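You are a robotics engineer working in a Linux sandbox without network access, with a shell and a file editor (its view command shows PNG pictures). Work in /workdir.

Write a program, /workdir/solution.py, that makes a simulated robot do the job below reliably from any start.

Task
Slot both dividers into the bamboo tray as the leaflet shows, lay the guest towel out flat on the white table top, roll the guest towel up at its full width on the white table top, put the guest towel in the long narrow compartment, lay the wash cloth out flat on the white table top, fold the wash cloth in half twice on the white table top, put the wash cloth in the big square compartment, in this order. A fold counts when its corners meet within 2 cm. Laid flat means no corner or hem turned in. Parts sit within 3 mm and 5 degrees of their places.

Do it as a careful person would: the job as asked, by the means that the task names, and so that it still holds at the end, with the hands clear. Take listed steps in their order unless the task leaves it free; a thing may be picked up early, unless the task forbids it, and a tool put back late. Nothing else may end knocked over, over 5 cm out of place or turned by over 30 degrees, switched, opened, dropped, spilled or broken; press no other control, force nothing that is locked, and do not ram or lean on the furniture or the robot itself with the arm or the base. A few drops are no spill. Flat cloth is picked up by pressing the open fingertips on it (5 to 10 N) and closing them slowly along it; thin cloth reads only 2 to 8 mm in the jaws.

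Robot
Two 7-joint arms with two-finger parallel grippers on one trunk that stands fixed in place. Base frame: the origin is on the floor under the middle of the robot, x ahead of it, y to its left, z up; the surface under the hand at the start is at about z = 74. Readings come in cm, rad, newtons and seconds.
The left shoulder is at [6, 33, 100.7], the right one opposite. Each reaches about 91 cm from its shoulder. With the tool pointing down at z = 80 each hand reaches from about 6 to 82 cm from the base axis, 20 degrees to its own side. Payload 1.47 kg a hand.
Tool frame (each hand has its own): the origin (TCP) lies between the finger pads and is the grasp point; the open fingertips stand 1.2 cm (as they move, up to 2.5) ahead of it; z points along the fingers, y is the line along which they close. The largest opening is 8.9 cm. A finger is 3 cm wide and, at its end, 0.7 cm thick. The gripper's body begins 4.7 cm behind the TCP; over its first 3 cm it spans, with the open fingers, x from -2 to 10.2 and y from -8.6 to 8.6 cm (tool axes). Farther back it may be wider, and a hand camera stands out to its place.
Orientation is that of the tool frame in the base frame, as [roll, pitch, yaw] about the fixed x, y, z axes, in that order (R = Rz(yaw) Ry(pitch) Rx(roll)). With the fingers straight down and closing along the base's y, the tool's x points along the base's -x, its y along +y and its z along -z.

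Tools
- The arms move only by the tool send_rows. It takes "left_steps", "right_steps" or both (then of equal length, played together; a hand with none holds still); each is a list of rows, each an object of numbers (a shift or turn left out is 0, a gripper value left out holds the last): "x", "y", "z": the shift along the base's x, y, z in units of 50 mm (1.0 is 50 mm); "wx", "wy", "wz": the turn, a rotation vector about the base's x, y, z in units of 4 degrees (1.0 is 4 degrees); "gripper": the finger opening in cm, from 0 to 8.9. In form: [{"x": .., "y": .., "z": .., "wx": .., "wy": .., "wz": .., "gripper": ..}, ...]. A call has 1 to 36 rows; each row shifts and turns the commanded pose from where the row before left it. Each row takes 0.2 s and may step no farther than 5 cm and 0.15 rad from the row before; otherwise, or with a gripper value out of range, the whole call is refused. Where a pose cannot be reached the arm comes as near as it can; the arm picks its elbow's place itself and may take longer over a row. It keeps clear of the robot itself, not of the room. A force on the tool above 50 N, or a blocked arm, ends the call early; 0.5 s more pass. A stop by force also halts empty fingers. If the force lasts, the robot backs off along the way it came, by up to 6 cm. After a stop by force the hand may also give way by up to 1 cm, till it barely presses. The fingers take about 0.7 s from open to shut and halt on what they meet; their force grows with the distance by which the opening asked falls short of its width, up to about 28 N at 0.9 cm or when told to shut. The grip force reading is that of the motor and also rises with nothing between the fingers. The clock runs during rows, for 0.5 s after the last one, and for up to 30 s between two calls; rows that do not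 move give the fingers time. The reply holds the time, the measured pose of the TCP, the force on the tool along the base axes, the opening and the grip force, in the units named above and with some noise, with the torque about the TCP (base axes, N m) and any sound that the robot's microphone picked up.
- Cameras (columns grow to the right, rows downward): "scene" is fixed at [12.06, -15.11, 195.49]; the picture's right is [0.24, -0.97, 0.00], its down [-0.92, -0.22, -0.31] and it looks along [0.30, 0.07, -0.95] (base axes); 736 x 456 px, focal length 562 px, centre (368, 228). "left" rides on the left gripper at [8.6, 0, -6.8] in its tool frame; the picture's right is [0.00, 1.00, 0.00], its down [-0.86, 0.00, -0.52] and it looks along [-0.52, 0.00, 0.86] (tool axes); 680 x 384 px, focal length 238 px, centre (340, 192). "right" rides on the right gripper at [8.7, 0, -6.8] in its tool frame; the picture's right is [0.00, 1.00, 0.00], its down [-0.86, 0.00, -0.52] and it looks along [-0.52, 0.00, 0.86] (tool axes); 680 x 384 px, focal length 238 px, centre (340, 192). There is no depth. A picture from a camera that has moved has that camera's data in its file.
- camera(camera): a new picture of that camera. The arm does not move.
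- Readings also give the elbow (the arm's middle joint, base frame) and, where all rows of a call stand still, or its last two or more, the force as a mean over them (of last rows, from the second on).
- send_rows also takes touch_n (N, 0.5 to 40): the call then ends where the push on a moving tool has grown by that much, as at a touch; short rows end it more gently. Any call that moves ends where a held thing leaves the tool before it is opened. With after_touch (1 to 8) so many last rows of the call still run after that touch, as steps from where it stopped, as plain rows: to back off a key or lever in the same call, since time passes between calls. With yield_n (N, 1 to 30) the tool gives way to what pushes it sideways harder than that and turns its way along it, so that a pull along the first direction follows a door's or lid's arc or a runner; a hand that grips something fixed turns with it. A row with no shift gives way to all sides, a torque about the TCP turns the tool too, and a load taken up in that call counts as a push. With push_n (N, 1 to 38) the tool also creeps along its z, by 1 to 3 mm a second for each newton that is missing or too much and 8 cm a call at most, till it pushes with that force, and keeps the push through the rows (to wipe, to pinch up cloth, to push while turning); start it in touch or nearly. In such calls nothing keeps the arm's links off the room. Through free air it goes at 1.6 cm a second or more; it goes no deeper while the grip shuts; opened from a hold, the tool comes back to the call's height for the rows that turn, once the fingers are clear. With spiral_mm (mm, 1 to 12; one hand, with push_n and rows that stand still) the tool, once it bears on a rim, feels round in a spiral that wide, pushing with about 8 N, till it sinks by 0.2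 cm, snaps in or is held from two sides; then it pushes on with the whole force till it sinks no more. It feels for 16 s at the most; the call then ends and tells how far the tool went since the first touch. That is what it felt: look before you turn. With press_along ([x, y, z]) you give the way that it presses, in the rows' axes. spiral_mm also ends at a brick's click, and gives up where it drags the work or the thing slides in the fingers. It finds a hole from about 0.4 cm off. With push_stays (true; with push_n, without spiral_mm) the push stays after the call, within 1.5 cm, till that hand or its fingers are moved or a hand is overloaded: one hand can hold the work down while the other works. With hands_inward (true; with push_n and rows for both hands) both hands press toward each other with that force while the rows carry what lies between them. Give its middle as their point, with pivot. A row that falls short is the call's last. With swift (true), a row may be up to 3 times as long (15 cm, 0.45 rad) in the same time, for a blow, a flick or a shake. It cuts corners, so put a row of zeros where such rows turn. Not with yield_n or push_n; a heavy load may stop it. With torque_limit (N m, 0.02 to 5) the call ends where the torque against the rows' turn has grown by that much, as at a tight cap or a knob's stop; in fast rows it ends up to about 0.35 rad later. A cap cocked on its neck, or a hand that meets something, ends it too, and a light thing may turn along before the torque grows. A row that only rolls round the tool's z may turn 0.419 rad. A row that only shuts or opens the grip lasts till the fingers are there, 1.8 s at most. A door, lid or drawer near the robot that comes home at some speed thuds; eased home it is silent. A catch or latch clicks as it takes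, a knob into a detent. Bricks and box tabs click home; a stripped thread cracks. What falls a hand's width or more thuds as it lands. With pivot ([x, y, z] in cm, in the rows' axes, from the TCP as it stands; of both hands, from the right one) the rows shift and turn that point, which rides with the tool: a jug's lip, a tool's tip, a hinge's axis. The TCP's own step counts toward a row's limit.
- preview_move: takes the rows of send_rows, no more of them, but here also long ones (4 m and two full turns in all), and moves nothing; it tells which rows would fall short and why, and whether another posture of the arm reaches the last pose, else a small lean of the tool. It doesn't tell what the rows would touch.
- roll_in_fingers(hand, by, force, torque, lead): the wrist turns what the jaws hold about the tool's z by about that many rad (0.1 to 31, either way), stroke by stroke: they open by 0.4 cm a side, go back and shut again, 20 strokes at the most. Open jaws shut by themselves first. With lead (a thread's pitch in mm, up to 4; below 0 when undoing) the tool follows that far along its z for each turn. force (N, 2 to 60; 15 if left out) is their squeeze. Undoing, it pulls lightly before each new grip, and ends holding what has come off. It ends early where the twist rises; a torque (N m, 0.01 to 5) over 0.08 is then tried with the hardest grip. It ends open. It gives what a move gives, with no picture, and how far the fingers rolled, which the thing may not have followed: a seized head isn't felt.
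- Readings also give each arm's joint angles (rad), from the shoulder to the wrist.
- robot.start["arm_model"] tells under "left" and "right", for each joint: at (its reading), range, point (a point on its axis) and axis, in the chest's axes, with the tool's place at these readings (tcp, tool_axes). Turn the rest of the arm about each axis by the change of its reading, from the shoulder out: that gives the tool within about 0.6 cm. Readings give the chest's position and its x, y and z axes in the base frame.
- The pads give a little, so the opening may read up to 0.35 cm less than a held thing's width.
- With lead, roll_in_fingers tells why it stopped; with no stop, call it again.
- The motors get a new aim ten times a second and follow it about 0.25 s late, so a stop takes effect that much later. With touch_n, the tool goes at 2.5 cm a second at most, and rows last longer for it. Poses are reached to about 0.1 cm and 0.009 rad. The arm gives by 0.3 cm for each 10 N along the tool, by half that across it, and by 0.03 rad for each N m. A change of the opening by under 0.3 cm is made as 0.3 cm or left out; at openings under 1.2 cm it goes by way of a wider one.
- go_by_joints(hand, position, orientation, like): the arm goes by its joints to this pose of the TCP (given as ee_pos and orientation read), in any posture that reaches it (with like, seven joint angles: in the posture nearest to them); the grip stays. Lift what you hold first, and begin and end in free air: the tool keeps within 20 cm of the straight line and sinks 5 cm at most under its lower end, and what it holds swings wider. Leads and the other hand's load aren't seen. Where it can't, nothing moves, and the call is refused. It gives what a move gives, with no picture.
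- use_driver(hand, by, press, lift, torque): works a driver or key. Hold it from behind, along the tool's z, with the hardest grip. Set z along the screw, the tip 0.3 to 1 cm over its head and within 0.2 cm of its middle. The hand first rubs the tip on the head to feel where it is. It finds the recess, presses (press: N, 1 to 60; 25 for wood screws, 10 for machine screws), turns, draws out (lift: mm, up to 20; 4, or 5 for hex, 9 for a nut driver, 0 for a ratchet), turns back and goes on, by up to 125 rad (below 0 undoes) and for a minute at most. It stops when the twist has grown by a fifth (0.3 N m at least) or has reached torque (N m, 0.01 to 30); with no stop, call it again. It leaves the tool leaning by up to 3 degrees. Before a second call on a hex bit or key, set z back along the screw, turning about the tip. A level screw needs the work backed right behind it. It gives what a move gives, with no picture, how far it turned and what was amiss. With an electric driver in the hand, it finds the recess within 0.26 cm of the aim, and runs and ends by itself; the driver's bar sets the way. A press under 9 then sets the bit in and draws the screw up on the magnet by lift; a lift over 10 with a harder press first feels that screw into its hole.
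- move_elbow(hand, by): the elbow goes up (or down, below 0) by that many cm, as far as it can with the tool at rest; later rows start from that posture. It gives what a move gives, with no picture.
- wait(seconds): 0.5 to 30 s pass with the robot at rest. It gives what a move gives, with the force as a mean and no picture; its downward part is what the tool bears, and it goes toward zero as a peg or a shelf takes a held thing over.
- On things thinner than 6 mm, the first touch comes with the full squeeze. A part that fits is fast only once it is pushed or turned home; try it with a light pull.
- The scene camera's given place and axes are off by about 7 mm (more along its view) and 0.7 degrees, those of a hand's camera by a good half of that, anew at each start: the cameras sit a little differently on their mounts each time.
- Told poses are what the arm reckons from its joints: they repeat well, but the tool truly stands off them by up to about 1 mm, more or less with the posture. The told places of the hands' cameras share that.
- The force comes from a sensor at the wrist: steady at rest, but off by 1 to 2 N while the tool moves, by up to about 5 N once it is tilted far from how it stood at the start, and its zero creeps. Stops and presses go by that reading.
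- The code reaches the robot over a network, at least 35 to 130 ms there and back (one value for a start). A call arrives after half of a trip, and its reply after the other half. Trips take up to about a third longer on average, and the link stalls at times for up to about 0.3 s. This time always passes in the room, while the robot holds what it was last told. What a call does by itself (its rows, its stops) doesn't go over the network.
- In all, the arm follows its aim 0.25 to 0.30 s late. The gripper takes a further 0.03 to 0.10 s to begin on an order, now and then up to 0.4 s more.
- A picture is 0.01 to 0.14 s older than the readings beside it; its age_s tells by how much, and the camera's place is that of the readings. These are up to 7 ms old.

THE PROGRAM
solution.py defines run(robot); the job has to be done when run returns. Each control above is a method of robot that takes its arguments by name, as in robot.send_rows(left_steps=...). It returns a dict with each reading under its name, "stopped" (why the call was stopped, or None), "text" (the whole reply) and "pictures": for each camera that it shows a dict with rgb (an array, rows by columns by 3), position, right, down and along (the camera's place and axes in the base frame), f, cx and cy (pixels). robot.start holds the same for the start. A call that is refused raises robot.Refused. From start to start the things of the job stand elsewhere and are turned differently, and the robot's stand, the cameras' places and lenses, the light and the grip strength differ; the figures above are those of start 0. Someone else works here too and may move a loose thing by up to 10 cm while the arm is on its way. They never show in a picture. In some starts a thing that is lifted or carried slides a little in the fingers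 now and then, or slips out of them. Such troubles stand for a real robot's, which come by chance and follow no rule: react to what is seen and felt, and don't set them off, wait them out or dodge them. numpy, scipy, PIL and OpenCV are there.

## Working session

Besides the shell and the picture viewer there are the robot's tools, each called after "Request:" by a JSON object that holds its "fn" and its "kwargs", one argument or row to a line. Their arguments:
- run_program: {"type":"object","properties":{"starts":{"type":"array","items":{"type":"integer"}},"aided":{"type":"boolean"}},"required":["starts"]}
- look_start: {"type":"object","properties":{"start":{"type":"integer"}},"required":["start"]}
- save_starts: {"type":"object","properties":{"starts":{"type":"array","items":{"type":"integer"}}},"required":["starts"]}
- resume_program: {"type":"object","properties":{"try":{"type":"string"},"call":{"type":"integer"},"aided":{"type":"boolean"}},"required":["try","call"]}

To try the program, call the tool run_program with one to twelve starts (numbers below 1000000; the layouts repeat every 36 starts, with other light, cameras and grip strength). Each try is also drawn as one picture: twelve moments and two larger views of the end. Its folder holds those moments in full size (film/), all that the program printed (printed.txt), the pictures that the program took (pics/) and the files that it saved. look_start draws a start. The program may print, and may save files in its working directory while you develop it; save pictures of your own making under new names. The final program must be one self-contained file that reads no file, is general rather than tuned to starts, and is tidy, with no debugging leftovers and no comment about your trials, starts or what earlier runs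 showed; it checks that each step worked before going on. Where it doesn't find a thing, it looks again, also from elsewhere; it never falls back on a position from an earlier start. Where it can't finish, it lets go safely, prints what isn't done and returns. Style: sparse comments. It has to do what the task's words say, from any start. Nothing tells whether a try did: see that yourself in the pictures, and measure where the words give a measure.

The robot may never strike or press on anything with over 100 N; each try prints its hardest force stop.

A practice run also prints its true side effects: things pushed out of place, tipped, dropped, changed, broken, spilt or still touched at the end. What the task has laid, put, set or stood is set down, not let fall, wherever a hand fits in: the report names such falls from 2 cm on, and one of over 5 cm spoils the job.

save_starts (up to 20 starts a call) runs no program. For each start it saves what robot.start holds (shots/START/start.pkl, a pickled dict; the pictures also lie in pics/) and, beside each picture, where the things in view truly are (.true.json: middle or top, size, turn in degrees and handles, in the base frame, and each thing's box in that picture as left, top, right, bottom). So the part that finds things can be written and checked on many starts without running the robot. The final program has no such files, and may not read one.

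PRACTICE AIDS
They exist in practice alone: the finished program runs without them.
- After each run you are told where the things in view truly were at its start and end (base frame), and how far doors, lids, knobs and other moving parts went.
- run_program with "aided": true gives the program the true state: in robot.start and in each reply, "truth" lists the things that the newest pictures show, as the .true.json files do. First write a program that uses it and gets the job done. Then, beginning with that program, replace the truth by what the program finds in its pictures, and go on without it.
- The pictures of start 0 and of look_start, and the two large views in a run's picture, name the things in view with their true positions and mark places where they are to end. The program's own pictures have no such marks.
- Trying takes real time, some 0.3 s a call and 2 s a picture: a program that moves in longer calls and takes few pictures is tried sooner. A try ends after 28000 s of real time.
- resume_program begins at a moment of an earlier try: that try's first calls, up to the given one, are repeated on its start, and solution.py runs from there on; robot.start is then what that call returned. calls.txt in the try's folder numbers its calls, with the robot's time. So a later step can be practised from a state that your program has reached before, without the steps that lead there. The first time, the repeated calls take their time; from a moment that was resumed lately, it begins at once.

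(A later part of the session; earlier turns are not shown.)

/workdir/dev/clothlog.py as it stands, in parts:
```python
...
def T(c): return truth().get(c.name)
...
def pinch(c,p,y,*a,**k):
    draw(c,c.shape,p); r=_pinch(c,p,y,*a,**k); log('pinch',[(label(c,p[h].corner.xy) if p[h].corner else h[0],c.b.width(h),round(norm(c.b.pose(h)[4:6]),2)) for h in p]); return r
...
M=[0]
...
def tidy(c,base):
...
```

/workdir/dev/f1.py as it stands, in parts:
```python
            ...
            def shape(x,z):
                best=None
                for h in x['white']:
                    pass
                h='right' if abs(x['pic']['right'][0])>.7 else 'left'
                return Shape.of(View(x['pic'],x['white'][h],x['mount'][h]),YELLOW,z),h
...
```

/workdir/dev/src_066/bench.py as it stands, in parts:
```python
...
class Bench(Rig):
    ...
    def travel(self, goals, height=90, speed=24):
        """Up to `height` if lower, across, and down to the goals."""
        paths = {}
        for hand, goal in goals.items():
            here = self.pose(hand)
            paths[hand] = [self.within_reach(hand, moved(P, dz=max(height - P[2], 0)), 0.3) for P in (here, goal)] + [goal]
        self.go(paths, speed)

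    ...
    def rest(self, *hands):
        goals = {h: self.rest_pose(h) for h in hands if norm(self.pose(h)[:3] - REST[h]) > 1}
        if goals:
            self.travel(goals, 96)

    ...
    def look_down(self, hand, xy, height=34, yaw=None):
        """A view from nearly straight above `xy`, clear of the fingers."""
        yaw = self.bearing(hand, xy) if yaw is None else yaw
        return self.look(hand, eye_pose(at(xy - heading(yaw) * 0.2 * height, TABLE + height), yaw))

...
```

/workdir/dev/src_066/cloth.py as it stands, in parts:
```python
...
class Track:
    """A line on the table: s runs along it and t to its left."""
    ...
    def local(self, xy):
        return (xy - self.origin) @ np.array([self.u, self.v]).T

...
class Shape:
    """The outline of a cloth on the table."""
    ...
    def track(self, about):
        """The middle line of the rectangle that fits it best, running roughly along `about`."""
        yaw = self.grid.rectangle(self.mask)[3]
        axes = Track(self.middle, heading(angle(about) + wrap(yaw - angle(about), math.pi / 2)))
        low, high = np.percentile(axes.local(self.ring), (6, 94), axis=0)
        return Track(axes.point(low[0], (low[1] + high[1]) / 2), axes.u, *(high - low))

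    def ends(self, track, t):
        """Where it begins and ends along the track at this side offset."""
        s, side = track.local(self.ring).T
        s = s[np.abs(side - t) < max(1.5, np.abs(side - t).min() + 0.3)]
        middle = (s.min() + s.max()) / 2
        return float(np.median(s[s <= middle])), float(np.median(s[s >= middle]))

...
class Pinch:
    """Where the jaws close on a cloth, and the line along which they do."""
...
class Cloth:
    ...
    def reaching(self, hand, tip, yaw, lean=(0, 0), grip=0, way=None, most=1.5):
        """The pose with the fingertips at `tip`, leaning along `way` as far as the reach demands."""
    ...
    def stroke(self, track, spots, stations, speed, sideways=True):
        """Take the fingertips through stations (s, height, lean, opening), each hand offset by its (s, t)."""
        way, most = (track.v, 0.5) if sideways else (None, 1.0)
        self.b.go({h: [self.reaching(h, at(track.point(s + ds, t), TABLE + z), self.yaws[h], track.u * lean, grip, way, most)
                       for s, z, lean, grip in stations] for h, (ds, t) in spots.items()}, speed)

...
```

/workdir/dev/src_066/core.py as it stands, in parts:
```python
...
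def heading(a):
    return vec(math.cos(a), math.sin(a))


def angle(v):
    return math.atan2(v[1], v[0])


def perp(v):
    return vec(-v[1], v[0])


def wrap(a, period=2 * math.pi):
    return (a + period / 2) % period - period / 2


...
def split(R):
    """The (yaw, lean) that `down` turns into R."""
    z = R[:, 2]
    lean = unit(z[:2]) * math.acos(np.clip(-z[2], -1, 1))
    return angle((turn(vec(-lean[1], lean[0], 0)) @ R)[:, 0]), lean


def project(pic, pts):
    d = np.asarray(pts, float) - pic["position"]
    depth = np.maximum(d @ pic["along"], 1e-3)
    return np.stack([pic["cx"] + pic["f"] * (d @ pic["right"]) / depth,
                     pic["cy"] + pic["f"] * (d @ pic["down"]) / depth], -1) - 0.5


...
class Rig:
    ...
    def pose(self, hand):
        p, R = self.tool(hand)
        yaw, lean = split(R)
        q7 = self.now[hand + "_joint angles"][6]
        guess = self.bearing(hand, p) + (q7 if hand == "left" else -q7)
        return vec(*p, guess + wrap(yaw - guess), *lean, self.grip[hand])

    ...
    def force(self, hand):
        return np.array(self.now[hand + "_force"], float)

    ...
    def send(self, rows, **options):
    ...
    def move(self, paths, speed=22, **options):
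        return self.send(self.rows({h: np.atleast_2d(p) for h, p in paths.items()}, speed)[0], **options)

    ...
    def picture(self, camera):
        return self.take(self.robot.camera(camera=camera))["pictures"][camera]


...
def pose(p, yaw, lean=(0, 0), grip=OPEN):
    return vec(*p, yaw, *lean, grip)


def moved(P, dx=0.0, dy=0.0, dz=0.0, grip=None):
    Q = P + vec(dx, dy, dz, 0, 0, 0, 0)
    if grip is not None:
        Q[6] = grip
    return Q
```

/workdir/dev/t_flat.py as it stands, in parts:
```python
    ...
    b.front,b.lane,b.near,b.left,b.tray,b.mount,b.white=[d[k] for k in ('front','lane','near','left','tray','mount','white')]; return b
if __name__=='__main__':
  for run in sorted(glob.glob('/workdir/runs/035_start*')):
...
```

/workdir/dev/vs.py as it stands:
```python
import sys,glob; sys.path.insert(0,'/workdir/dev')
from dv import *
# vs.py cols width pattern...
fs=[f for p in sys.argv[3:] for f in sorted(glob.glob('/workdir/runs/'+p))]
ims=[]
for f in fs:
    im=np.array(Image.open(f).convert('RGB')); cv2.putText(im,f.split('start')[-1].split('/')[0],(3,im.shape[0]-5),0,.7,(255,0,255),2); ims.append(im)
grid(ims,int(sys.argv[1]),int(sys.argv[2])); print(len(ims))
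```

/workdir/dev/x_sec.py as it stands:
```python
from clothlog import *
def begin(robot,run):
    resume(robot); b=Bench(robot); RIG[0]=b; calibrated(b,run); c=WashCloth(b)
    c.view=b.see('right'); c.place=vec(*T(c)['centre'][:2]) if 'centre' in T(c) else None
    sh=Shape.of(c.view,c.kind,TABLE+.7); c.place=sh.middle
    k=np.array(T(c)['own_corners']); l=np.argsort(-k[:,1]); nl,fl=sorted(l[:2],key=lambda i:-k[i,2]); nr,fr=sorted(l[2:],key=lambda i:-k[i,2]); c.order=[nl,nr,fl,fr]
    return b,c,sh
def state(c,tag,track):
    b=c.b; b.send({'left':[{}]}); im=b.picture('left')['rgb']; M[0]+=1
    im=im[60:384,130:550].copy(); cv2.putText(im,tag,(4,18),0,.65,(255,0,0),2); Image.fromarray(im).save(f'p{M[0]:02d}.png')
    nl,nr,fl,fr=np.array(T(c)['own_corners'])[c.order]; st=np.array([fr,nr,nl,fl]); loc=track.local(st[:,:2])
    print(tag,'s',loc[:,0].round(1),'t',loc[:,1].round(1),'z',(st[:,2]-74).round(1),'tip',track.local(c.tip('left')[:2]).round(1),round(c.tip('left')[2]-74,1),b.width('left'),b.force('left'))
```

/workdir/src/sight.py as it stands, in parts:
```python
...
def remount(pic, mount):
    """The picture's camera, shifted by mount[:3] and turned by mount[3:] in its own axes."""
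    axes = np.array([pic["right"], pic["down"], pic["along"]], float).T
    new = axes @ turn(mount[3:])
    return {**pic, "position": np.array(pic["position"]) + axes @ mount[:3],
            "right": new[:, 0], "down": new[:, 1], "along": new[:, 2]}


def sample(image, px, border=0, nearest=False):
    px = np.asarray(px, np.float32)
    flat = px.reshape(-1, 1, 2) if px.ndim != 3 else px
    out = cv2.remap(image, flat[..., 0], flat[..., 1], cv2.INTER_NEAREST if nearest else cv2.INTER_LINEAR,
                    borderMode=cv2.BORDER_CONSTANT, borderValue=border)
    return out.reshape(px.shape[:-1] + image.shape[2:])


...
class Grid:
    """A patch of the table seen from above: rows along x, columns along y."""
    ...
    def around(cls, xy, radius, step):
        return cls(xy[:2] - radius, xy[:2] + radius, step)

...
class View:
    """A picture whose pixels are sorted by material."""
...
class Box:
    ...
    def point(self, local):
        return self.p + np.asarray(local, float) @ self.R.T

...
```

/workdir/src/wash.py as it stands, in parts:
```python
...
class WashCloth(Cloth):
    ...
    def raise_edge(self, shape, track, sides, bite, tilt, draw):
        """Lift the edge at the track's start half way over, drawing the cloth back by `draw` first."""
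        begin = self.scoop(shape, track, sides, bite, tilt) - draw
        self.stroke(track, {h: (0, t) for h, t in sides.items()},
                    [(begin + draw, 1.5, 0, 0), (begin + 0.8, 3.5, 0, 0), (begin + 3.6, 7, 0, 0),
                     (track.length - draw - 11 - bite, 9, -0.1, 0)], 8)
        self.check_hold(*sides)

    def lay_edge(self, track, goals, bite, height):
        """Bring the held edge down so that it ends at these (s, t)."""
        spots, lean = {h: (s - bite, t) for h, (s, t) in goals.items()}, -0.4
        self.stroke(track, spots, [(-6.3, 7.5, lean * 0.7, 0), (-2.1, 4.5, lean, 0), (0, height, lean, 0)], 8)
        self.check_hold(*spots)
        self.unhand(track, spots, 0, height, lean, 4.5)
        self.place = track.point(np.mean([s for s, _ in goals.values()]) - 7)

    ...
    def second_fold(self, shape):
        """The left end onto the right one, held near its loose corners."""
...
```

View /workdir/dev/a.png

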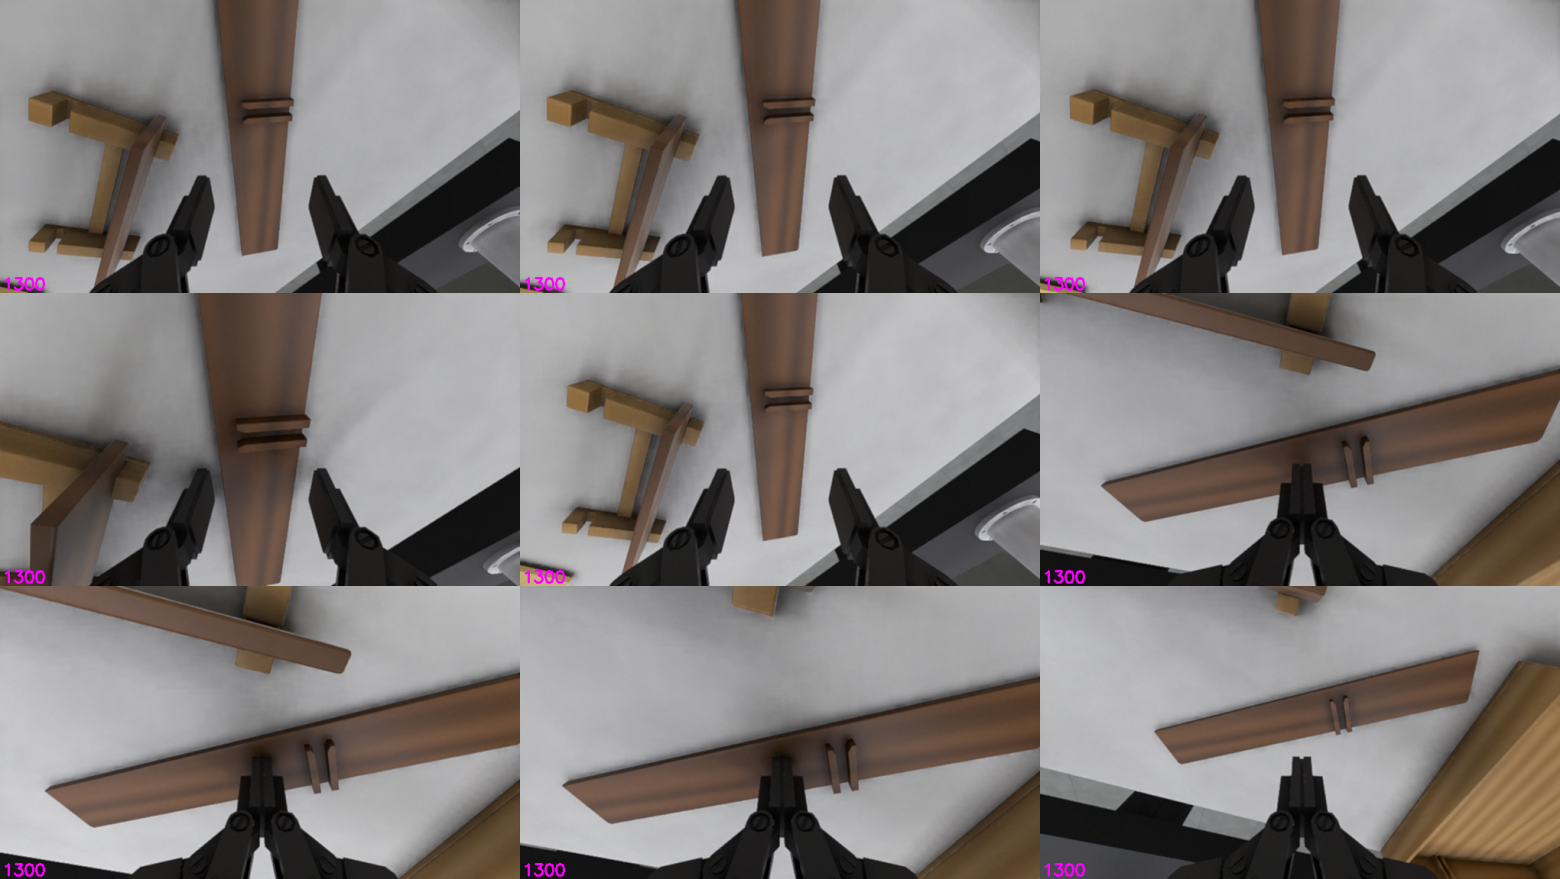

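```bash
cd /workdir; sed -i 's/c.place=sh.middle$/c.place=sh.middle; c.shape=sh; c.true=T(c); c.at_call=0/' dev/x_sec.py
```

```text
(no output)
```

Request:
{"fn": "resume_program", "kwargs": {
  "try": "066_start1272",
  "call": 111,
  "aided": true
}}

```text
start 1272: the program ran to its end; ended at 307 s after 48 calls; force stops 0; side effects: none; picture: runs/072_start1272/film.png
truly, at the start (base frame, cm): bamboo tray middle [50.0, -46.8, 76.2], turned 5.0 degrees; long divider middle [61.3, -9.8, 76.9], turned -74.0 degrees; short divider middle [56.9, -11.1, 76.9], turned -74.0 degrees; guest towel middle [43.6, 32.7, 76.2], its own corners [[32.5, 28.4, 74.4], [44.0, 22.9, 77.3], [57.7, 23.8, 74.4], [35.3, 35.2, 79.1]], 28% lying open; white table top top [64.0, -5.0, 74.0], turned -90.0 degrees; long narrow compartment top [40.0, -47.6, 74.6], turned 5.0 degrees; wash cloth middle [72.4, 24.6, 76.1], its own corners [[81.7, 14.8, 74.3], [74.0, 26.9, 74.3], [71.8, 35.1, 74.8], [65.6, 18.2, 74.8]], 30% lying open; big square compartment top [55.5, -52.9, 74.6], turned 5.0 degrees; divider rack middle [59.5, -11.1, 74.9], turned -74.0 degrees
truly, at the end (base frame, cm): bamboo tray middle [50.0, -46.8, 76.2], turned 5.0 degrees; long divider middle [61.3, -9.8, 76.9], turned -74.0 degrees; short divider middle [56.9, -11.1, 76.9], turned -74.0 degrees; guest towel middle [78.5, 54.2, 75.7], its own corners [[67.5, 42.7, 74.6], [77.8, 43.4, 76.5], [92.6, 48.2, 74.6], [70.1, 56.7, 77.4]], 35% lying open; white table top top [64.0, -5.0, 74.0], turned -90.0 degrees; long narrow compartment top [40.0, -47.6, 74.6], turned 5.0 degrees; wash cloth middle [46.0, 15.4, 75.2], its own corners [[52.5, 8.7, 74.9], [52.8, 8.8, 76.1], [52.6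, 10.0, 76.4], [52.5, 9.4, 74.3]], 28% lying open; big square compartment top [55.5, -52.9, 74.6], turned 5.0 degrees; divider rack middle [59.5, -11.1, 74.9], turned -74.0 degrees
1 3.5 1.5 0.0 0.0 s [27.1 27.8  3.8  3.5] t [6.5 6.5 6.6 5.9] z [0.5 1.2 3.  2.3] tip [3.6 4. ] 1.2 0.61 [-0.3  0.   0.3]
2 4.3 3.5 0.0 0.0 s [27.1 27.8  4.4  4.1] t [6.5 6.5 6.7 6. ] z [0.5 1.2 5.4 4.6] tip [4.2 4.2] 3.5 0.61 [-0.4  0.  -0.6]
3 7.1 7.0 0.0 0.0 s [27.1 27.9  7.2  6.9] t [6.5 6.5 6.7 6.1] z [0.5 1.1 8.8 8.1] tip [7.  4.2] 7.0 0.61 [-0.3  0.  -0.3]
4 13.6 9.0 -0.1 0.0 s [27.1 27.9 13.9 13.6] t [6.5 6.4 6.7 6.1] z [ 0.5  1.1 10.8 10.1] tip [13.6  4.2] 9.0 0.61 [-0.2  0.  -0.6]
5 -6.3 7.5 -0.3 0.0 s [27.1 27.9 20.1 19.7] t [6.5 6.4 6.8 6.1] z [0.5 1.1 9.2 8.6] tip [19.5  4.2] 7.5 0.51 [-0.2  0.1 -0.5]
6 -2.1 4.5 -0.4 0.0 s [27.2 28.  24.4 24. ] t [6.5 6.4 6.8 6.1] z [0.4 1.1 6.1 5.6] tip [23.7  4.2] 4.5 0.51 [-0.3  0.  -0.5]
7 0.0 1.9 -0.4 0.0 s [27.4 28.1 26.5 26.1] t [6.4 6.3 6.7 6. ] z [0.4 1.2 3.5 3.1] tip [25.8  4.2] 2.0 0.51 [-0.4  0.7  0.6]
8 -0.6 2.2 -0.4 1.3 s [26.9 27.6 26.2 25.6] t [6.7 6.6 6.8 6.4] z [0.3 1.1 3.7 3.7] tip [25.2  4.2] 2.1 1.31 [-0.3  0.2 -0.3]
9 -2.1 2.8 -0.4 4.5 s [26.9 27.7 26.2 25.5] t [6.7 6.6 6.8 6.5] z [0.3 1.1 3.9 3.8] tip [23.7  4.2] 2.7 4.51 [-0.3  0.  -0.4]
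10 -2.1 2.8 -0.4 4.5 s [26.9 27.7 26.2 25.5] t [6.7 6.6 6.8 6.5] z [0.3 1.1 3.8 3.8] tip [23.7  4.2] 2.7 4.51 [-0.3 -0.1 -0.5]
11 0.4 4.3 -0.4 4.5 s [27.  27.7 27.7 26.4] t [6.6 6.6 6.9 6.8] z [0.3 0.9 2.1 2.4] tip [26.2  4.2] 4.3 4.51 [-0.4  0.1 -0.4]
12 1.9 7.8 -0.4 4.5 s [27.  27.7 27.7 26.4] t [6.6 6.6 6.9 6.8] z [0.3 0.9 2.1 2.4] tip [27.7  4.3] 7.8 4.51 [-0.3  0.1 -0.5]
13 2.0 9.0 0.0 4.5 s [27.  27.7 27.7 26.4] t [6.6 6.6 6.9 6.8] z [0.3 0.9 2.1 2.4] tip [27.8  4.1] 9.0 4.51 [-0.4  0.1 -0.4]
[5 267s] pinch [('l', 0.67, 0.14)]
[44 297s] lay_edge -> None [0.51]
[48 306s] TIDY True [ 13.9  12.3   1.2   1.2  14.2   0.3 164.9] max 1.3 s[0.7 0.  0.1 1.3] t[0.3 0.3 0.  0.1]
```

```bash
cd /workdir; python3 dev/vs.py 4 390 '072_start1272/p[01]*.png' '072_start1272/m*.png'
```

```text
14
```

View /workdir/dev/a.png

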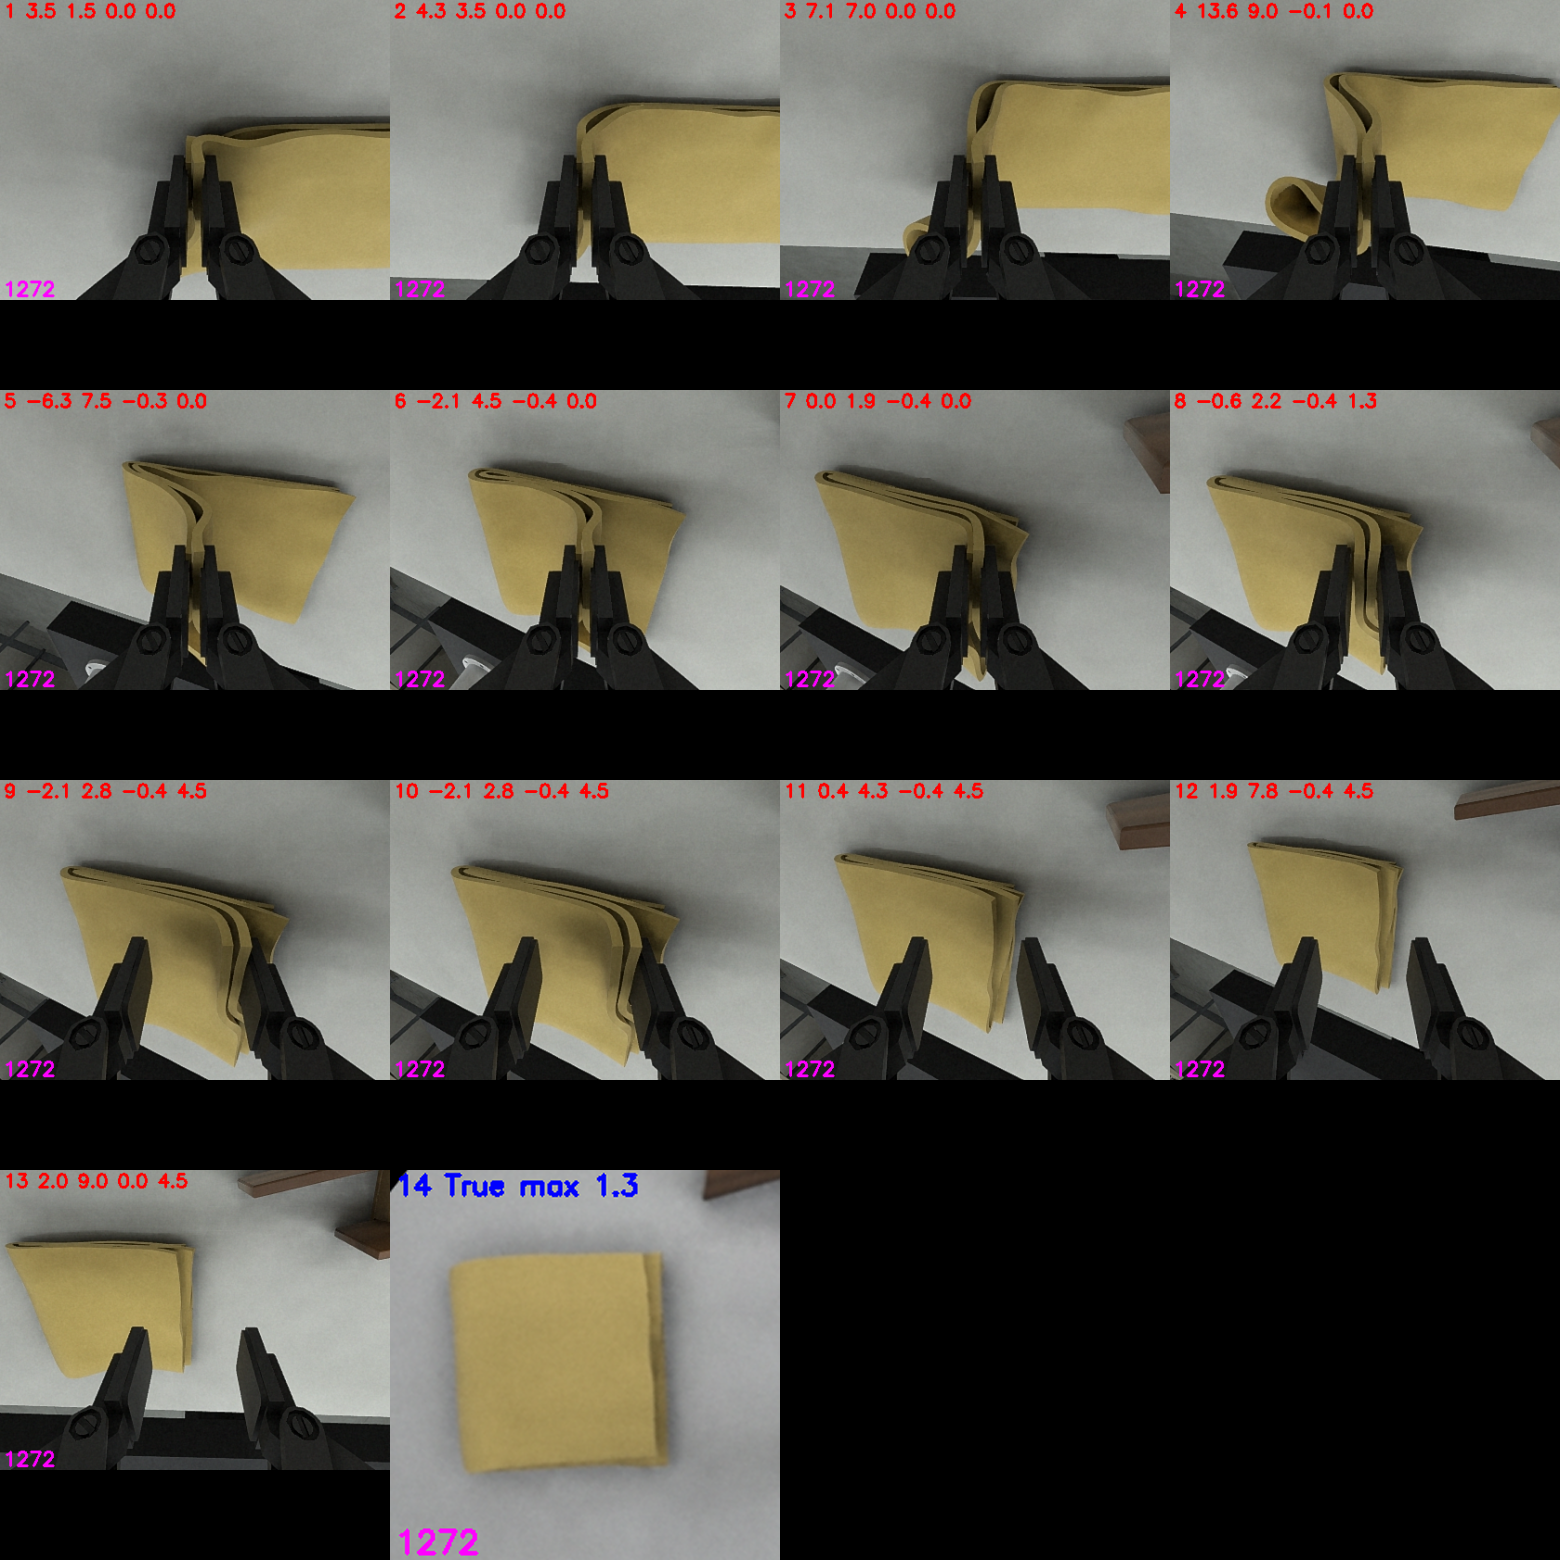

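```bash
cd /workdir; cat dev/padchk.py; cat dev/f1chk.py; ls runs/*/m*.pkl | cut -d_ -f1 | sort | uniq -c; nproc
```

```text
import sys,glob,pickle,re; sys.path[:0]=['/workdir/src','/workdir/dev']
from wash import *
from dv import grid as mosaic
np.set_printoptions(precision=1,suppress=True,linewidth=200,floatmode='fixed',sign=' ')
def top_face(view,shape,z,thr):
    grid=shape.grid
    light=cv2.GaussianBlur(sample(view.light,project(view.pic,grid.points(z))),(0,0),0.1/grid.step)
    slope=np.hypot(*np.gradient(light,grid.step))
    pieces=grid.pieces(grid.opened(shape.mask&(slope<thr),2.0),30)
    return (Shape(grid,ndimage.binary_fill_holes(pieces[0])) if pieces else None),slope
ims=[];rows=[]
for f in sorted(glob.glob('/workdir/runs/060_start*/m*.pkl')):
    d=pickle.load(open(f,'rb'))
    if d['tag'] not in('fold','E1','E4') and not (len(sys.argv)>2): continue
    z=TABLE+1.6
    v=View(d['top'],d['white'],d['mount']); sh=Shape.of(v,YELLOW,z); sh=Shape.of(v,YELLOW,z,Grid.around(sh.middle,14,.1)); tr=sh.track(LEFTWARD)
    face,slope=top_face(v,sh,z,float(sys.argv[1]))
    a,b=sh.ends(tr,-4); c,e=face.ends(tr,-3.5); tr2=Track(tr.point(0,0),tr.v); a2,b2=sh.ends(tr2,-3); c2,e2=face.ends(tr2,-4)
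    loc=tr.local(d['stack'][:,:2]); loc[:,0]-=loc[:,0].min(); loc[:,1]-=loc[:,1].min()
    rows.append((d['max'],f"{f.split('start')[1][:-4]:8s} {d['tag']:5s} {d['max']:.1f} s{loc[:,0]} t{loc[:,1]} | L {b-a:.1f} top {e-c:.1f} s4 {c-a:.1f} s1 {b-a+e-c-25.3:.1f} | B {b2-a2:.1f} t4 {c2-a2:.1f} area {face.area:.0f} {sh.area:.0f} gap {sh.gaps(tr)[0]:.1f}"))
    im=np.clip(np.dstack([slope*600]*3),0,255).astype(np.uint8); im[face.mask,1]=120; im=np.ascontiguousarray(im[::-1,::-1])
    cv2.putText(im,f"{f.split('start')[1][:-4]} {d['tag']} {d['max']:.1f}",(5,20),0,.6,(255,0,255),2); ims.append((d['max'],im))
ims.sort(key=lambda x:x[0]); mosaic([i for m,i in ims if m<4.2][:28],7,200)
for m,r in sorted(rows): print(r)
import sys,glob,re,json,pickle; sys.path[:0]=['/workdir/dev','/workdir/src']
from dv import grid
from wash import *
ims=[];rows=[]
for spec in sys.argv[1:]:
    d='/workdir/runs/'+spec
    for l in open(d+'/log.txt'):
        m=re.search(r'look (\d+) w',l)
        if m: n=int(m[1])
        m=re.match(r'\[(\d+) .*FOLD1 (\S+) (\S+ \S+) (.*)',l)
        if m:
            z=pickle.load(open(d+f'/v{n:02d}.pkl','rb'))
            v=View(z['pic'],z['white']['right'],np.zeros(6)); s0=Shape.of(v,YELLOW); sh=Shape.of(v,YELLOW,TABLE+.7,Grid.around(s0.middle,22,.15))
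            tr=sh.track(AHEAD)
            light=cv2.GaussianBlur(sample(v.light,project(v.pic,sh.grid.points(TABLE+.7))),(0,0),1)
            g=np.hypot(*np.gradient(light,sh.grid.step))
            inner=ndimage.distance_transform_edt(sh.mask)*sh.grid.step>2.0
            e=[sh.grid.area(inner&(g>k)) for k in (.06,.09,.13)]
            rows.append((e[1],spec,m[2],m[3],m[4],np.round(e,1)))
            ims.append((e[1],np.clip(g*1200,0,255).astype(np.uint8)[::-1,::-1,None].repeat(3,2).copy()))
for r in sorted(rows,key=lambda r:-r[0]): print(*r[1:])
grid([i for _,i in sorted(ims,key=lambda r:-r[0])[:15]],5,250)
    106 runs/060
     16 runs/061
     15 runs/062
     11 runs/063
     11 runs/064
     42 runs/065
     58 runs/066
     31 runs/067
      1 runs/072
2
```

```bash
cd /workdir; cat > dev/pad2.py <<'EOF'
import sys,glob,pickle,re; sys.path[:0]=['/workdir/src','/workdir/dev']
from wash import *
from dv import grid as mosaic
np.set_printoptions(precision=1,suppress=True,linewidth=200,floatmode='fixed',sign=' ')
def load(pats):
    for f in sorted(g for p in pats for g in glob.glob(f'/workdir/runs/{p}_start*/m*.pkl')):
        d=pickle.load(open(f,'rb'))
        if d.get('stack') is None or 'base' not in d: continue
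        v=View(d['top'],d['white'],d['mount']); sh=Shape.of(v,YELLOW,d['base']+1.6,Grid.around(d['place'],17,.1))
        if sh: yield f.split('runs/')[1].replace('_start',' ')[:-4],d,v,sh
if __name__=='__main__':
    ims=[]
    for n,d,v,sh in load(['067']):
        tr=sh.track(LEFTWARD); k=20
        S,Tt=np.meshgrid(np.arange(9,-2,-1/k),np.arange(-9,2,1/k)); P=np.dstack([tr.origin[0]+S*tr.u[0]+Tt*tr.v[0],tr.origin[1]+S*tr.u[1]+Tt*tr.v[1],S*0+sh.z+.4])
        l=sample(v.light,project(v.pic,P)); l=np.clip(170+(l-np.median(l[100:,:120]))*330,0,255).astype(np.uint8); im=np.dstack([l]*3)
        st=d['stack']; cam=v.pic['position']; q=cam+(st-cam)*((sh.z+.4-cam[2])/(st[:,2:]-cam[2]))
        for (s,t),col in zip(tr.local(q[:,:2]),((255,0,0),(0,200,0),(0,0,255),(255,0,255))): cv2.circle(im,(int((9-s)*k),int((t+9)*k)),2,col,-1)
        cv2.putText(im,n[4:]+' %.1f'%distance.pdist(st[:,:2]).max(),(3,214),0,.5,(255,0,0),1); ims.append(im)
    mosaic(ims,7,220)
EOF
python3 dev/pad2.py
```

```text
(no output)
```

View /workdir/dev/a.png

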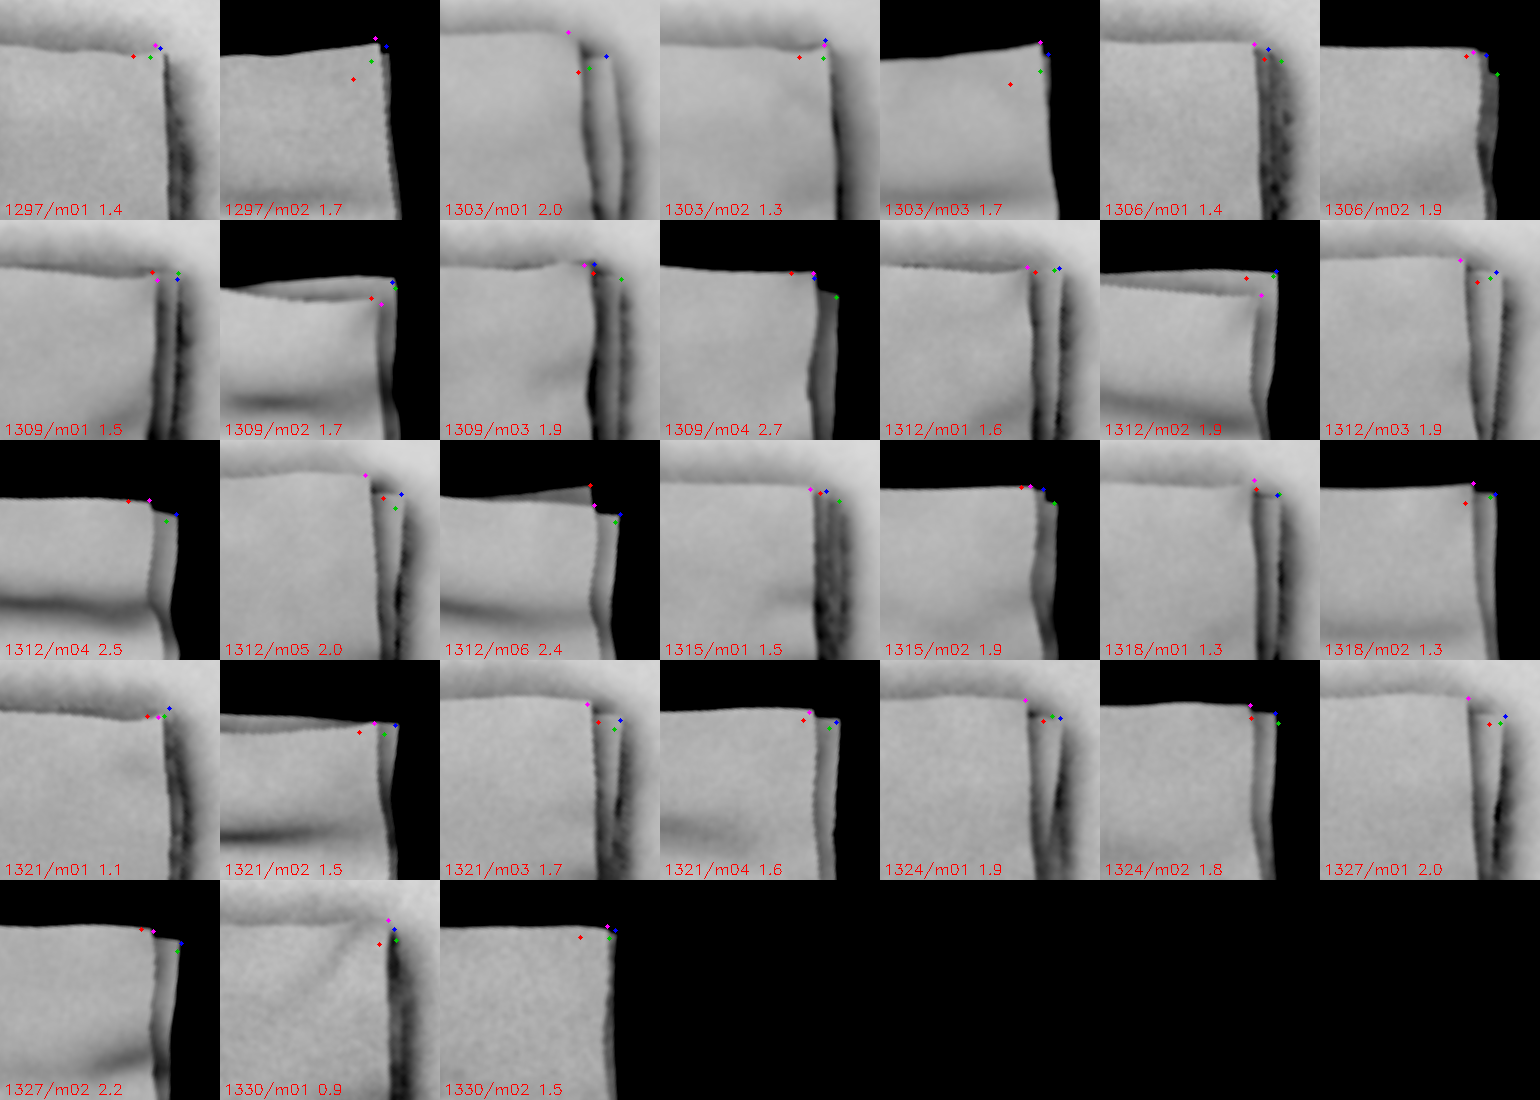

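```bash
cd /workdir; cat >> dev/x_sec.py <<'EOF'
def pad(c,tag,u,pic=True):
    b=c.b; b.send({'right':[{}]}); im=b.picture('right')['rgb']; M[0]+=1
    im=im[60:384,130:550].copy(); cv2.putText(im,tag,(4,18),0,.65,(255,0,0),2); Image.fromarray(im).save(f'p{M[0]:02d}.png')
    nl,nr,fl,fr=np.array(T(c)['own_corners'])[c.order]; st=np.array([fr,nr,nl,fl]); loc=Track(c.tip('right')[:2],u).local(st[:,:2])
    print(tag,'s',(-loc[:,1]).round(1),'t',loc[:,0].round(1),'z',(st[:,2]-74).round(1),'tip',round(c.tip('right')[2]-74,1),b.width('right'),b.force('right'),'max %.1f'%distance.pdist(loc).max())
def stow(c,shape,spot=(1.5,1.0),grip=8.0,path=((-8,8.5),(-5,6.5),(-1.5,3.5)),again=False,verbose=True):
    b,track=c.b,shape.track(LEFTWARD); line=Track(track.point(track.length/2),track.v); yaw=b.yaw("right",line.origin,angle(line.v),math.pi)
    u=heading(angle(line.u)+wrap(b.tray.yaw-angle(line.u),math.pi/2))
    def over(s,z): return c.reaching("right",at(Track(b.tray.p[:2],u).point(spot[0]+.5+s,spot[1]),FLOOR+z),yaw+wrap(angle(u)-angle(line.u)),way=perp(u))
    c.pinch({"right":Pinch(line.point(*spot),line.u)},{"right":yaw},grip,6,push=8); pad(c,'pinched',line.u)
    width,height=b.width("right"),c.tip("right")[2]-TABLE
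    for z in (3,8,18): c.stroke(line,{"right":spot},[(0,z,0,0)],8); pad(c,f'up{z}',line.u)
    b.go({'right':over(-8,18)},16)
    for p in (*path,(0,height+.3)): b.go({'right':over(*p)},8); pad(c,'at %.1f %.1f'%p,u)
    b.send({"right":[{}]+[{"gripper":float(g)} for g in np.linspace(width,8.5,8)[1:]]+[{}]},push_n=8); pad(c,'brushed',u)
    b.go({"right":moved(b.pose("right"),dz=4)},10); pad(c,'off',u)
    if again:
        P=b.pose('right'); b.go({'right':[moved(P,dz=2,grip=8.5),moved(P,dz=2,grip=3),moved(P,dz=2,grip=3)]}); b.move({'right':moved(P,dz=-4,grip=3)},touch_n=3)
        b.send({"right":[{}]+[{"gripper":float(g)} for g in np.linspace(3,8.5,8)[1:]]+[{}]},push_n=8); b.go({"right":moved(b.pose("right"),dz=4)},10); pad(c,'again',u)
    c.place=b.tray.p[:2]; c.view=b.look_down('right',c.place,30); c.tidy(FLOOR)
EOF
cat > solution.py <<'EOF'
import sys; sys.path[:0]=['/workdir/dev']
from x_sec import *
def run(robot):
    b,c,sh=begin(robot,'066_start1272'); sh=c.second_fold(sh); stow(c,sh,again=True); print(open('log.txt').read()[-400:])
EOF
```

```text
(no output)
```

Request:
{"fn": "resume_program", "kwargs": {
  "try": "066_start1272",
  "call": 111,
  "aided": true
}}

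```text
start 1272: the program ran to its end; ended at 342 s after 55 calls; force stops 0; side effects: none; picture: runs/073_start1272/film.png
truly, at the start (base frame, cm): bamboo tray middle [50.0, -46.8, 76.2], turned 5.0 degrees; long divider middle [61.3, -9.8, 76.9], turned -74.0 degrees; short divider middle [56.9, -11.1, 76.9], turned -74.0 degrees; guest towel middle [43.6, 32.7, 76.2], its own corners [[32.5, 28.4, 74.4], [44.0, 22.9, 77.3], [57.7, 23.8, 74.4], [35.3, 35.2, 79.1]], 28% lying open; white table top top [64.0, -5.0, 74.0], turned -90.0 degrees; long narrow compartment top [40.0, -47.6, 74.6], turned 5.0 degrees; wash cloth middle [72.4, 24.6, 76.1], its own corners [[81.7, 14.8, 74.3], [74.0, 26.9, 74.3], [71.8, 35.1, 74.8], [65.6, 18.2, 74.8]], 30% lying open; big square compartment top [55.5, -52.9, 74.6], turned 5.0 degrees; divider rack middle [59.5, -11.1, 74.9], turned -74.0 degrees
truly, at the end (base frame, cm): bamboo tray middle [50.0, -46.8, 76.2], turned 5.0 degrees; long divider middle [61.3, -9.8, 76.9], turned -74.0 degrees; short divider middle [56.9, -11.1, 76.9], turned -74.0 degrees; guest towel middle [78.5, 54.2, 75.7], its own corners [[67.5, 42.7, 74.6], [77.8, 43.4, 76.5], [92.6, 48.2, 74.6], [70.1, 56.7, 77.4]], 35% lying open; white table top top [64.0, -5.0, 74.0], turned -90.0 degrees; long narrow compartment top [40.0, -47.6, 74.6], turned 5.0 degrees; wash cloth middle [52.1, -46.8, 76.0], its own corners [[58.5, -53.6, 75.5], [58.9, -53.3, 76.7], [59.3, -51.8, 77.1], [58.2, -52.6, 74.9]], 26% lying open; big square compartment top [55.5, -52.9, 74.6], turned 5.0 degrees; divider rack middle [59.5, -11.1, 74.9], turned -74.0 degrees; leaflet middle [83.9, -50.9, 87.3], turned -93.0 degrees
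pinched s [-4.9 -5.7 -5.3 -3.6] t [-5.6 -5.6 -5.8 -5.7] z [0.3 0.9 2.5 3.4] tip 1.2 2.24 [1.  0.1 8.4] max 2.1
up3 s [-5.1 -6.  -5.7 -3.9] t [-5.1 -5.  -5.6 -6. ] z [0.3 0.9 1.8 3. ] tip 2.4 2.21 [-0.3  0.  -0.2] max 2.3
up8 s [-5.1 -6.2 -5.8 -4.7] t [-1.2 -1.9 -3.4 -4. ] z [2.  2.8 3.2 3.8] tip 8.0 2.21 [-0.2  0.  -0.2] max 2.8
up18 s [-5.2 -6.2 -5.9 -4.7] t [-1.2 -1.9 -3.4 -4. ] z [11.9 12.8 13.1 13.7] tip 18.0 2.21 [-0.2 -0.1 -0.6] max 2.9
at -8.0 8.5 s [-5.1 -6.2 -5.8 -4.7] t [-1.1 -1.7 -3.4 -4.1] z [3.1 3.9 4.3 4.9] tip 9.1 2.21 [-0.2  0.  -0.2] max 3.0
at -5.0 6.5 s [-5.2 -6.2 -5.9 -4.7] t [-1.2 -1.8 -3.3 -4.1] z [1.1 1.9 2.2 2.9] tip 7.1 2.21 [-0.1  0.2 -0.4] max 3.0
at -1.5 3.5 s [-5.3 -6.3 -6.3 -4.9] t [-4.  -4.4 -5.1 -5.5] z [0.9 1.5 2.2 2.7] tip 4.1 2.21 [0.  0.2 0.1] max 1.8
at 0.0 1.5 s [-5.2 -6.1 -5.9 -4.6] t [-5.1 -5.5 -5.9 -6.1] z [0.9 1.5 2.5 3. ] tip 2.4 2.21 [1.5 0.5 4.9] max 1.6
brushed s [-5.2 -6.2 -5.9 -4.5] t [-8.1 -8.4 -8.8 -9.1] z [1.  1.6 3.  3.5] tip 2.0 8.48 [-0.8  0.4  2.8] max 1.8
off s [-5.3 -6.4 -6.1 -4.7] t [-8.3 -8.5 -8.9 -9.3] z [0.9 1.5 2.7 3.1] tip 6.0 8.45 [-0.4  0.1 -0.1] max 1.8
again s [-5.5 -6.5 -6.2 -4.8] t [ -9.6  -9.8 -10.3 -10.8] z [0.9 1.5 2.7 3.1] tip 5.4 8.48 [-0.3 -0.1  0. ] max 2.0
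[5 268s] pinch [('l', 0.7, 0.14)]
[9 278s] lay_edge -> None [0.51]
[13 286s] TIDY True [ 14.1  12.2   1.4   1.4  14.2   0.4 165.5] max 1.6 s[0.8 0.  0.2 1.6] t[0.3 0.5 0.  0. ]
[16 297s] pinch [('r', 2.24, 0.01)]
[55 342s] TRAY True [ 14.4  12.4   1.4   1.4  14.1   0.5 164.2] max 2.0 s[1.  0.  0.3 1.7] t[1.2 1.  0.5 0. ]
```

```bash
cd /workdir; python3 dev/vs.py 4 390 '073_start1272/p[01]*.png' '073_start1272/m1*.png'
```

```text
12
```

View /workdir/dev/a.png

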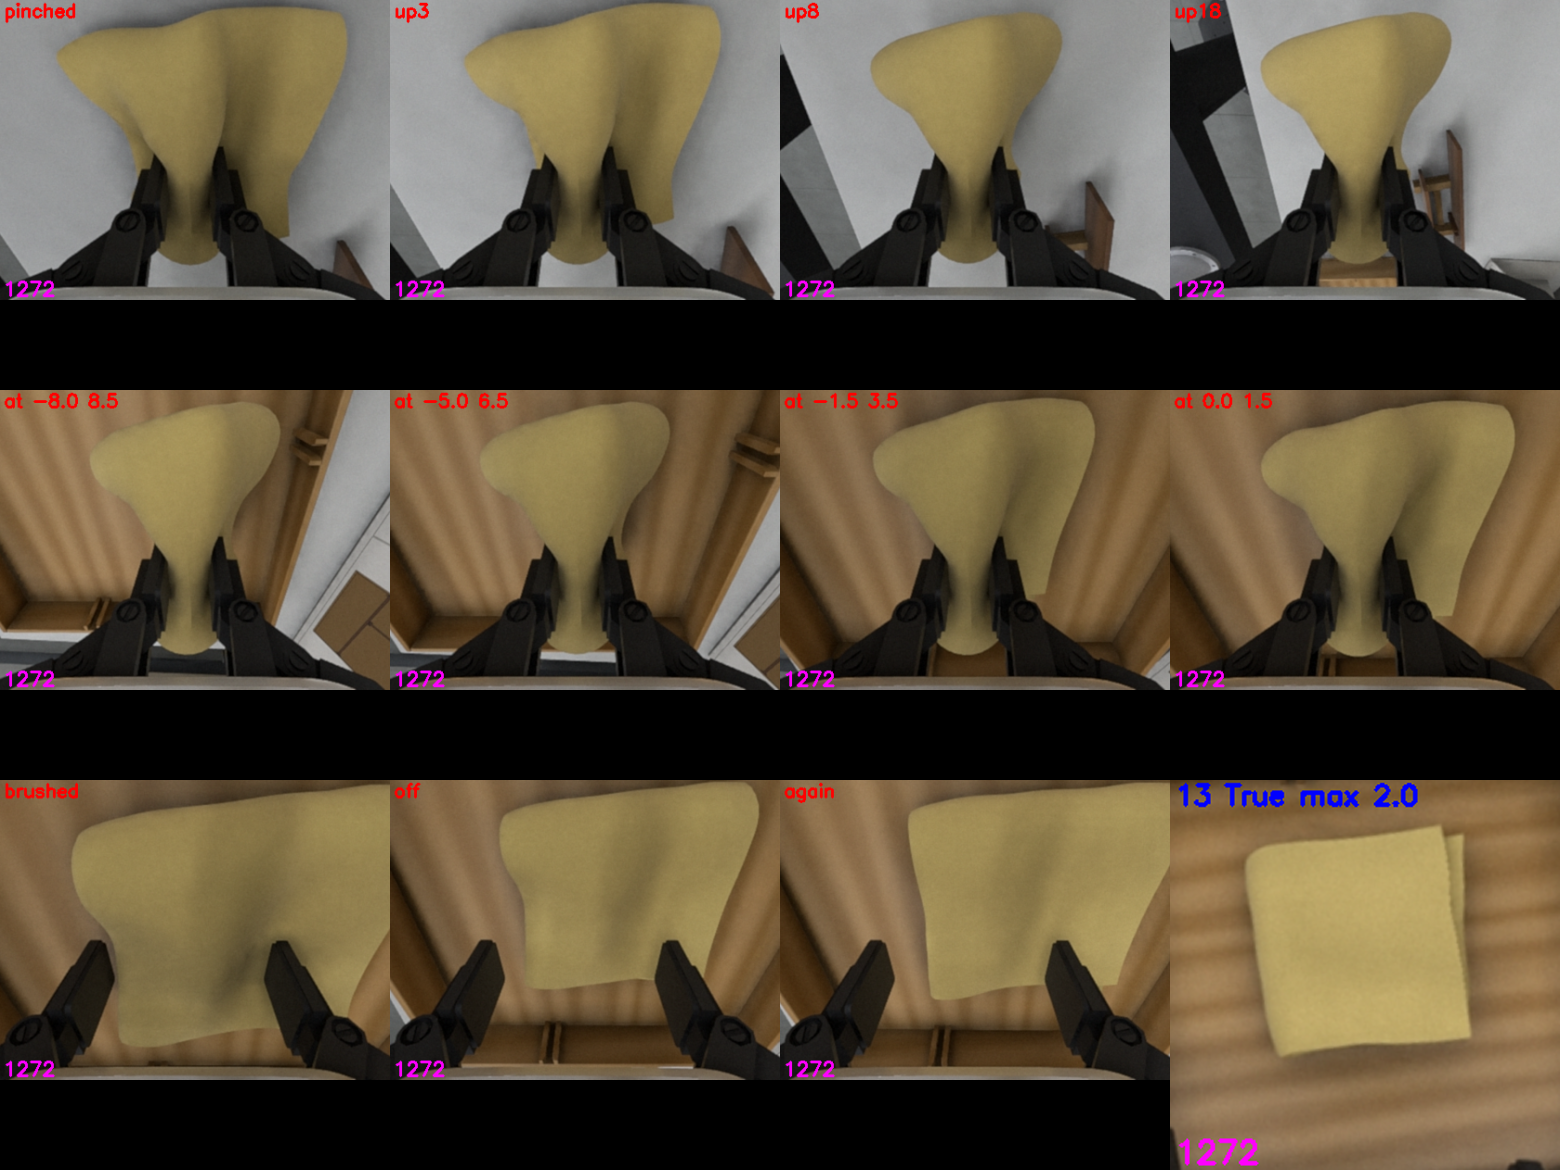

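```bash
cd /workdir; cat >> dev/x_sec.py <<'EOF'
def second(c,shape,extra=1.15,side=4.2,bite=3.5,height=1.9):
    track=shape.track(-LEFTWARD); c.b.rest("right"); c.raise_edge(shape,track,{"left":side},bite,0.14,0)
    c.lay_edge(track,{"left":(shape.ends(track,side)[1]+extra,side)},bite,height); c.b.rest("left")
    c.view=c.b.look_down("right",c.place,30,0.9); c.tidy(TABLE); return Shape.of(c.view,c.kind,TABLE+1.6)
def nudge(c,sh,by=1.0,push=2.5,spot=(4.0,-3.5)):
    b=c.b; tr=sh.track(LEFTWARD); p=tr.point(*spot); yaw=b.yaw('right',p,angle(tr.v),math.pi)
    b.travel({'right':c.reaching('right',at(p,TABLE+5),yaw)},86); b.move({'right':c.reaching('right',at(p,TABLE+.5),yaw)},touch_n=push)
    print('touch',c.tip('right')[2]-74,b.force('right'))
    b.move({'right':moved(b.pose('right'),*(-tr.u*by))},2); print(b.force('right')); b.go({'right':moved(b.pose('right'),dz=4)},8)
    c.view=c.b.look_down("right",c.place,30,0.9); c.tidy(TABLE); return Shape.of(c.view,c.kind,TABLE+1.6)
def show(): print(''.join(l for l in open('log.txt') if 'TIDY' in l or 'TRAY' in l or 'STOP' in l))
EOF
cat > solution.py <<'EOF'
import sys; sys.path[:0]=['/workdir/dev']
from x_sec import *
def run(robot):
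    b,c,sh=begin(robot,'066_start1272'); sh=second(c,sh,1.8); sh=nudge(c,sh); sh=nudge(c,sh,1.0,5); show()
EOF
```

```text
(no output)
```

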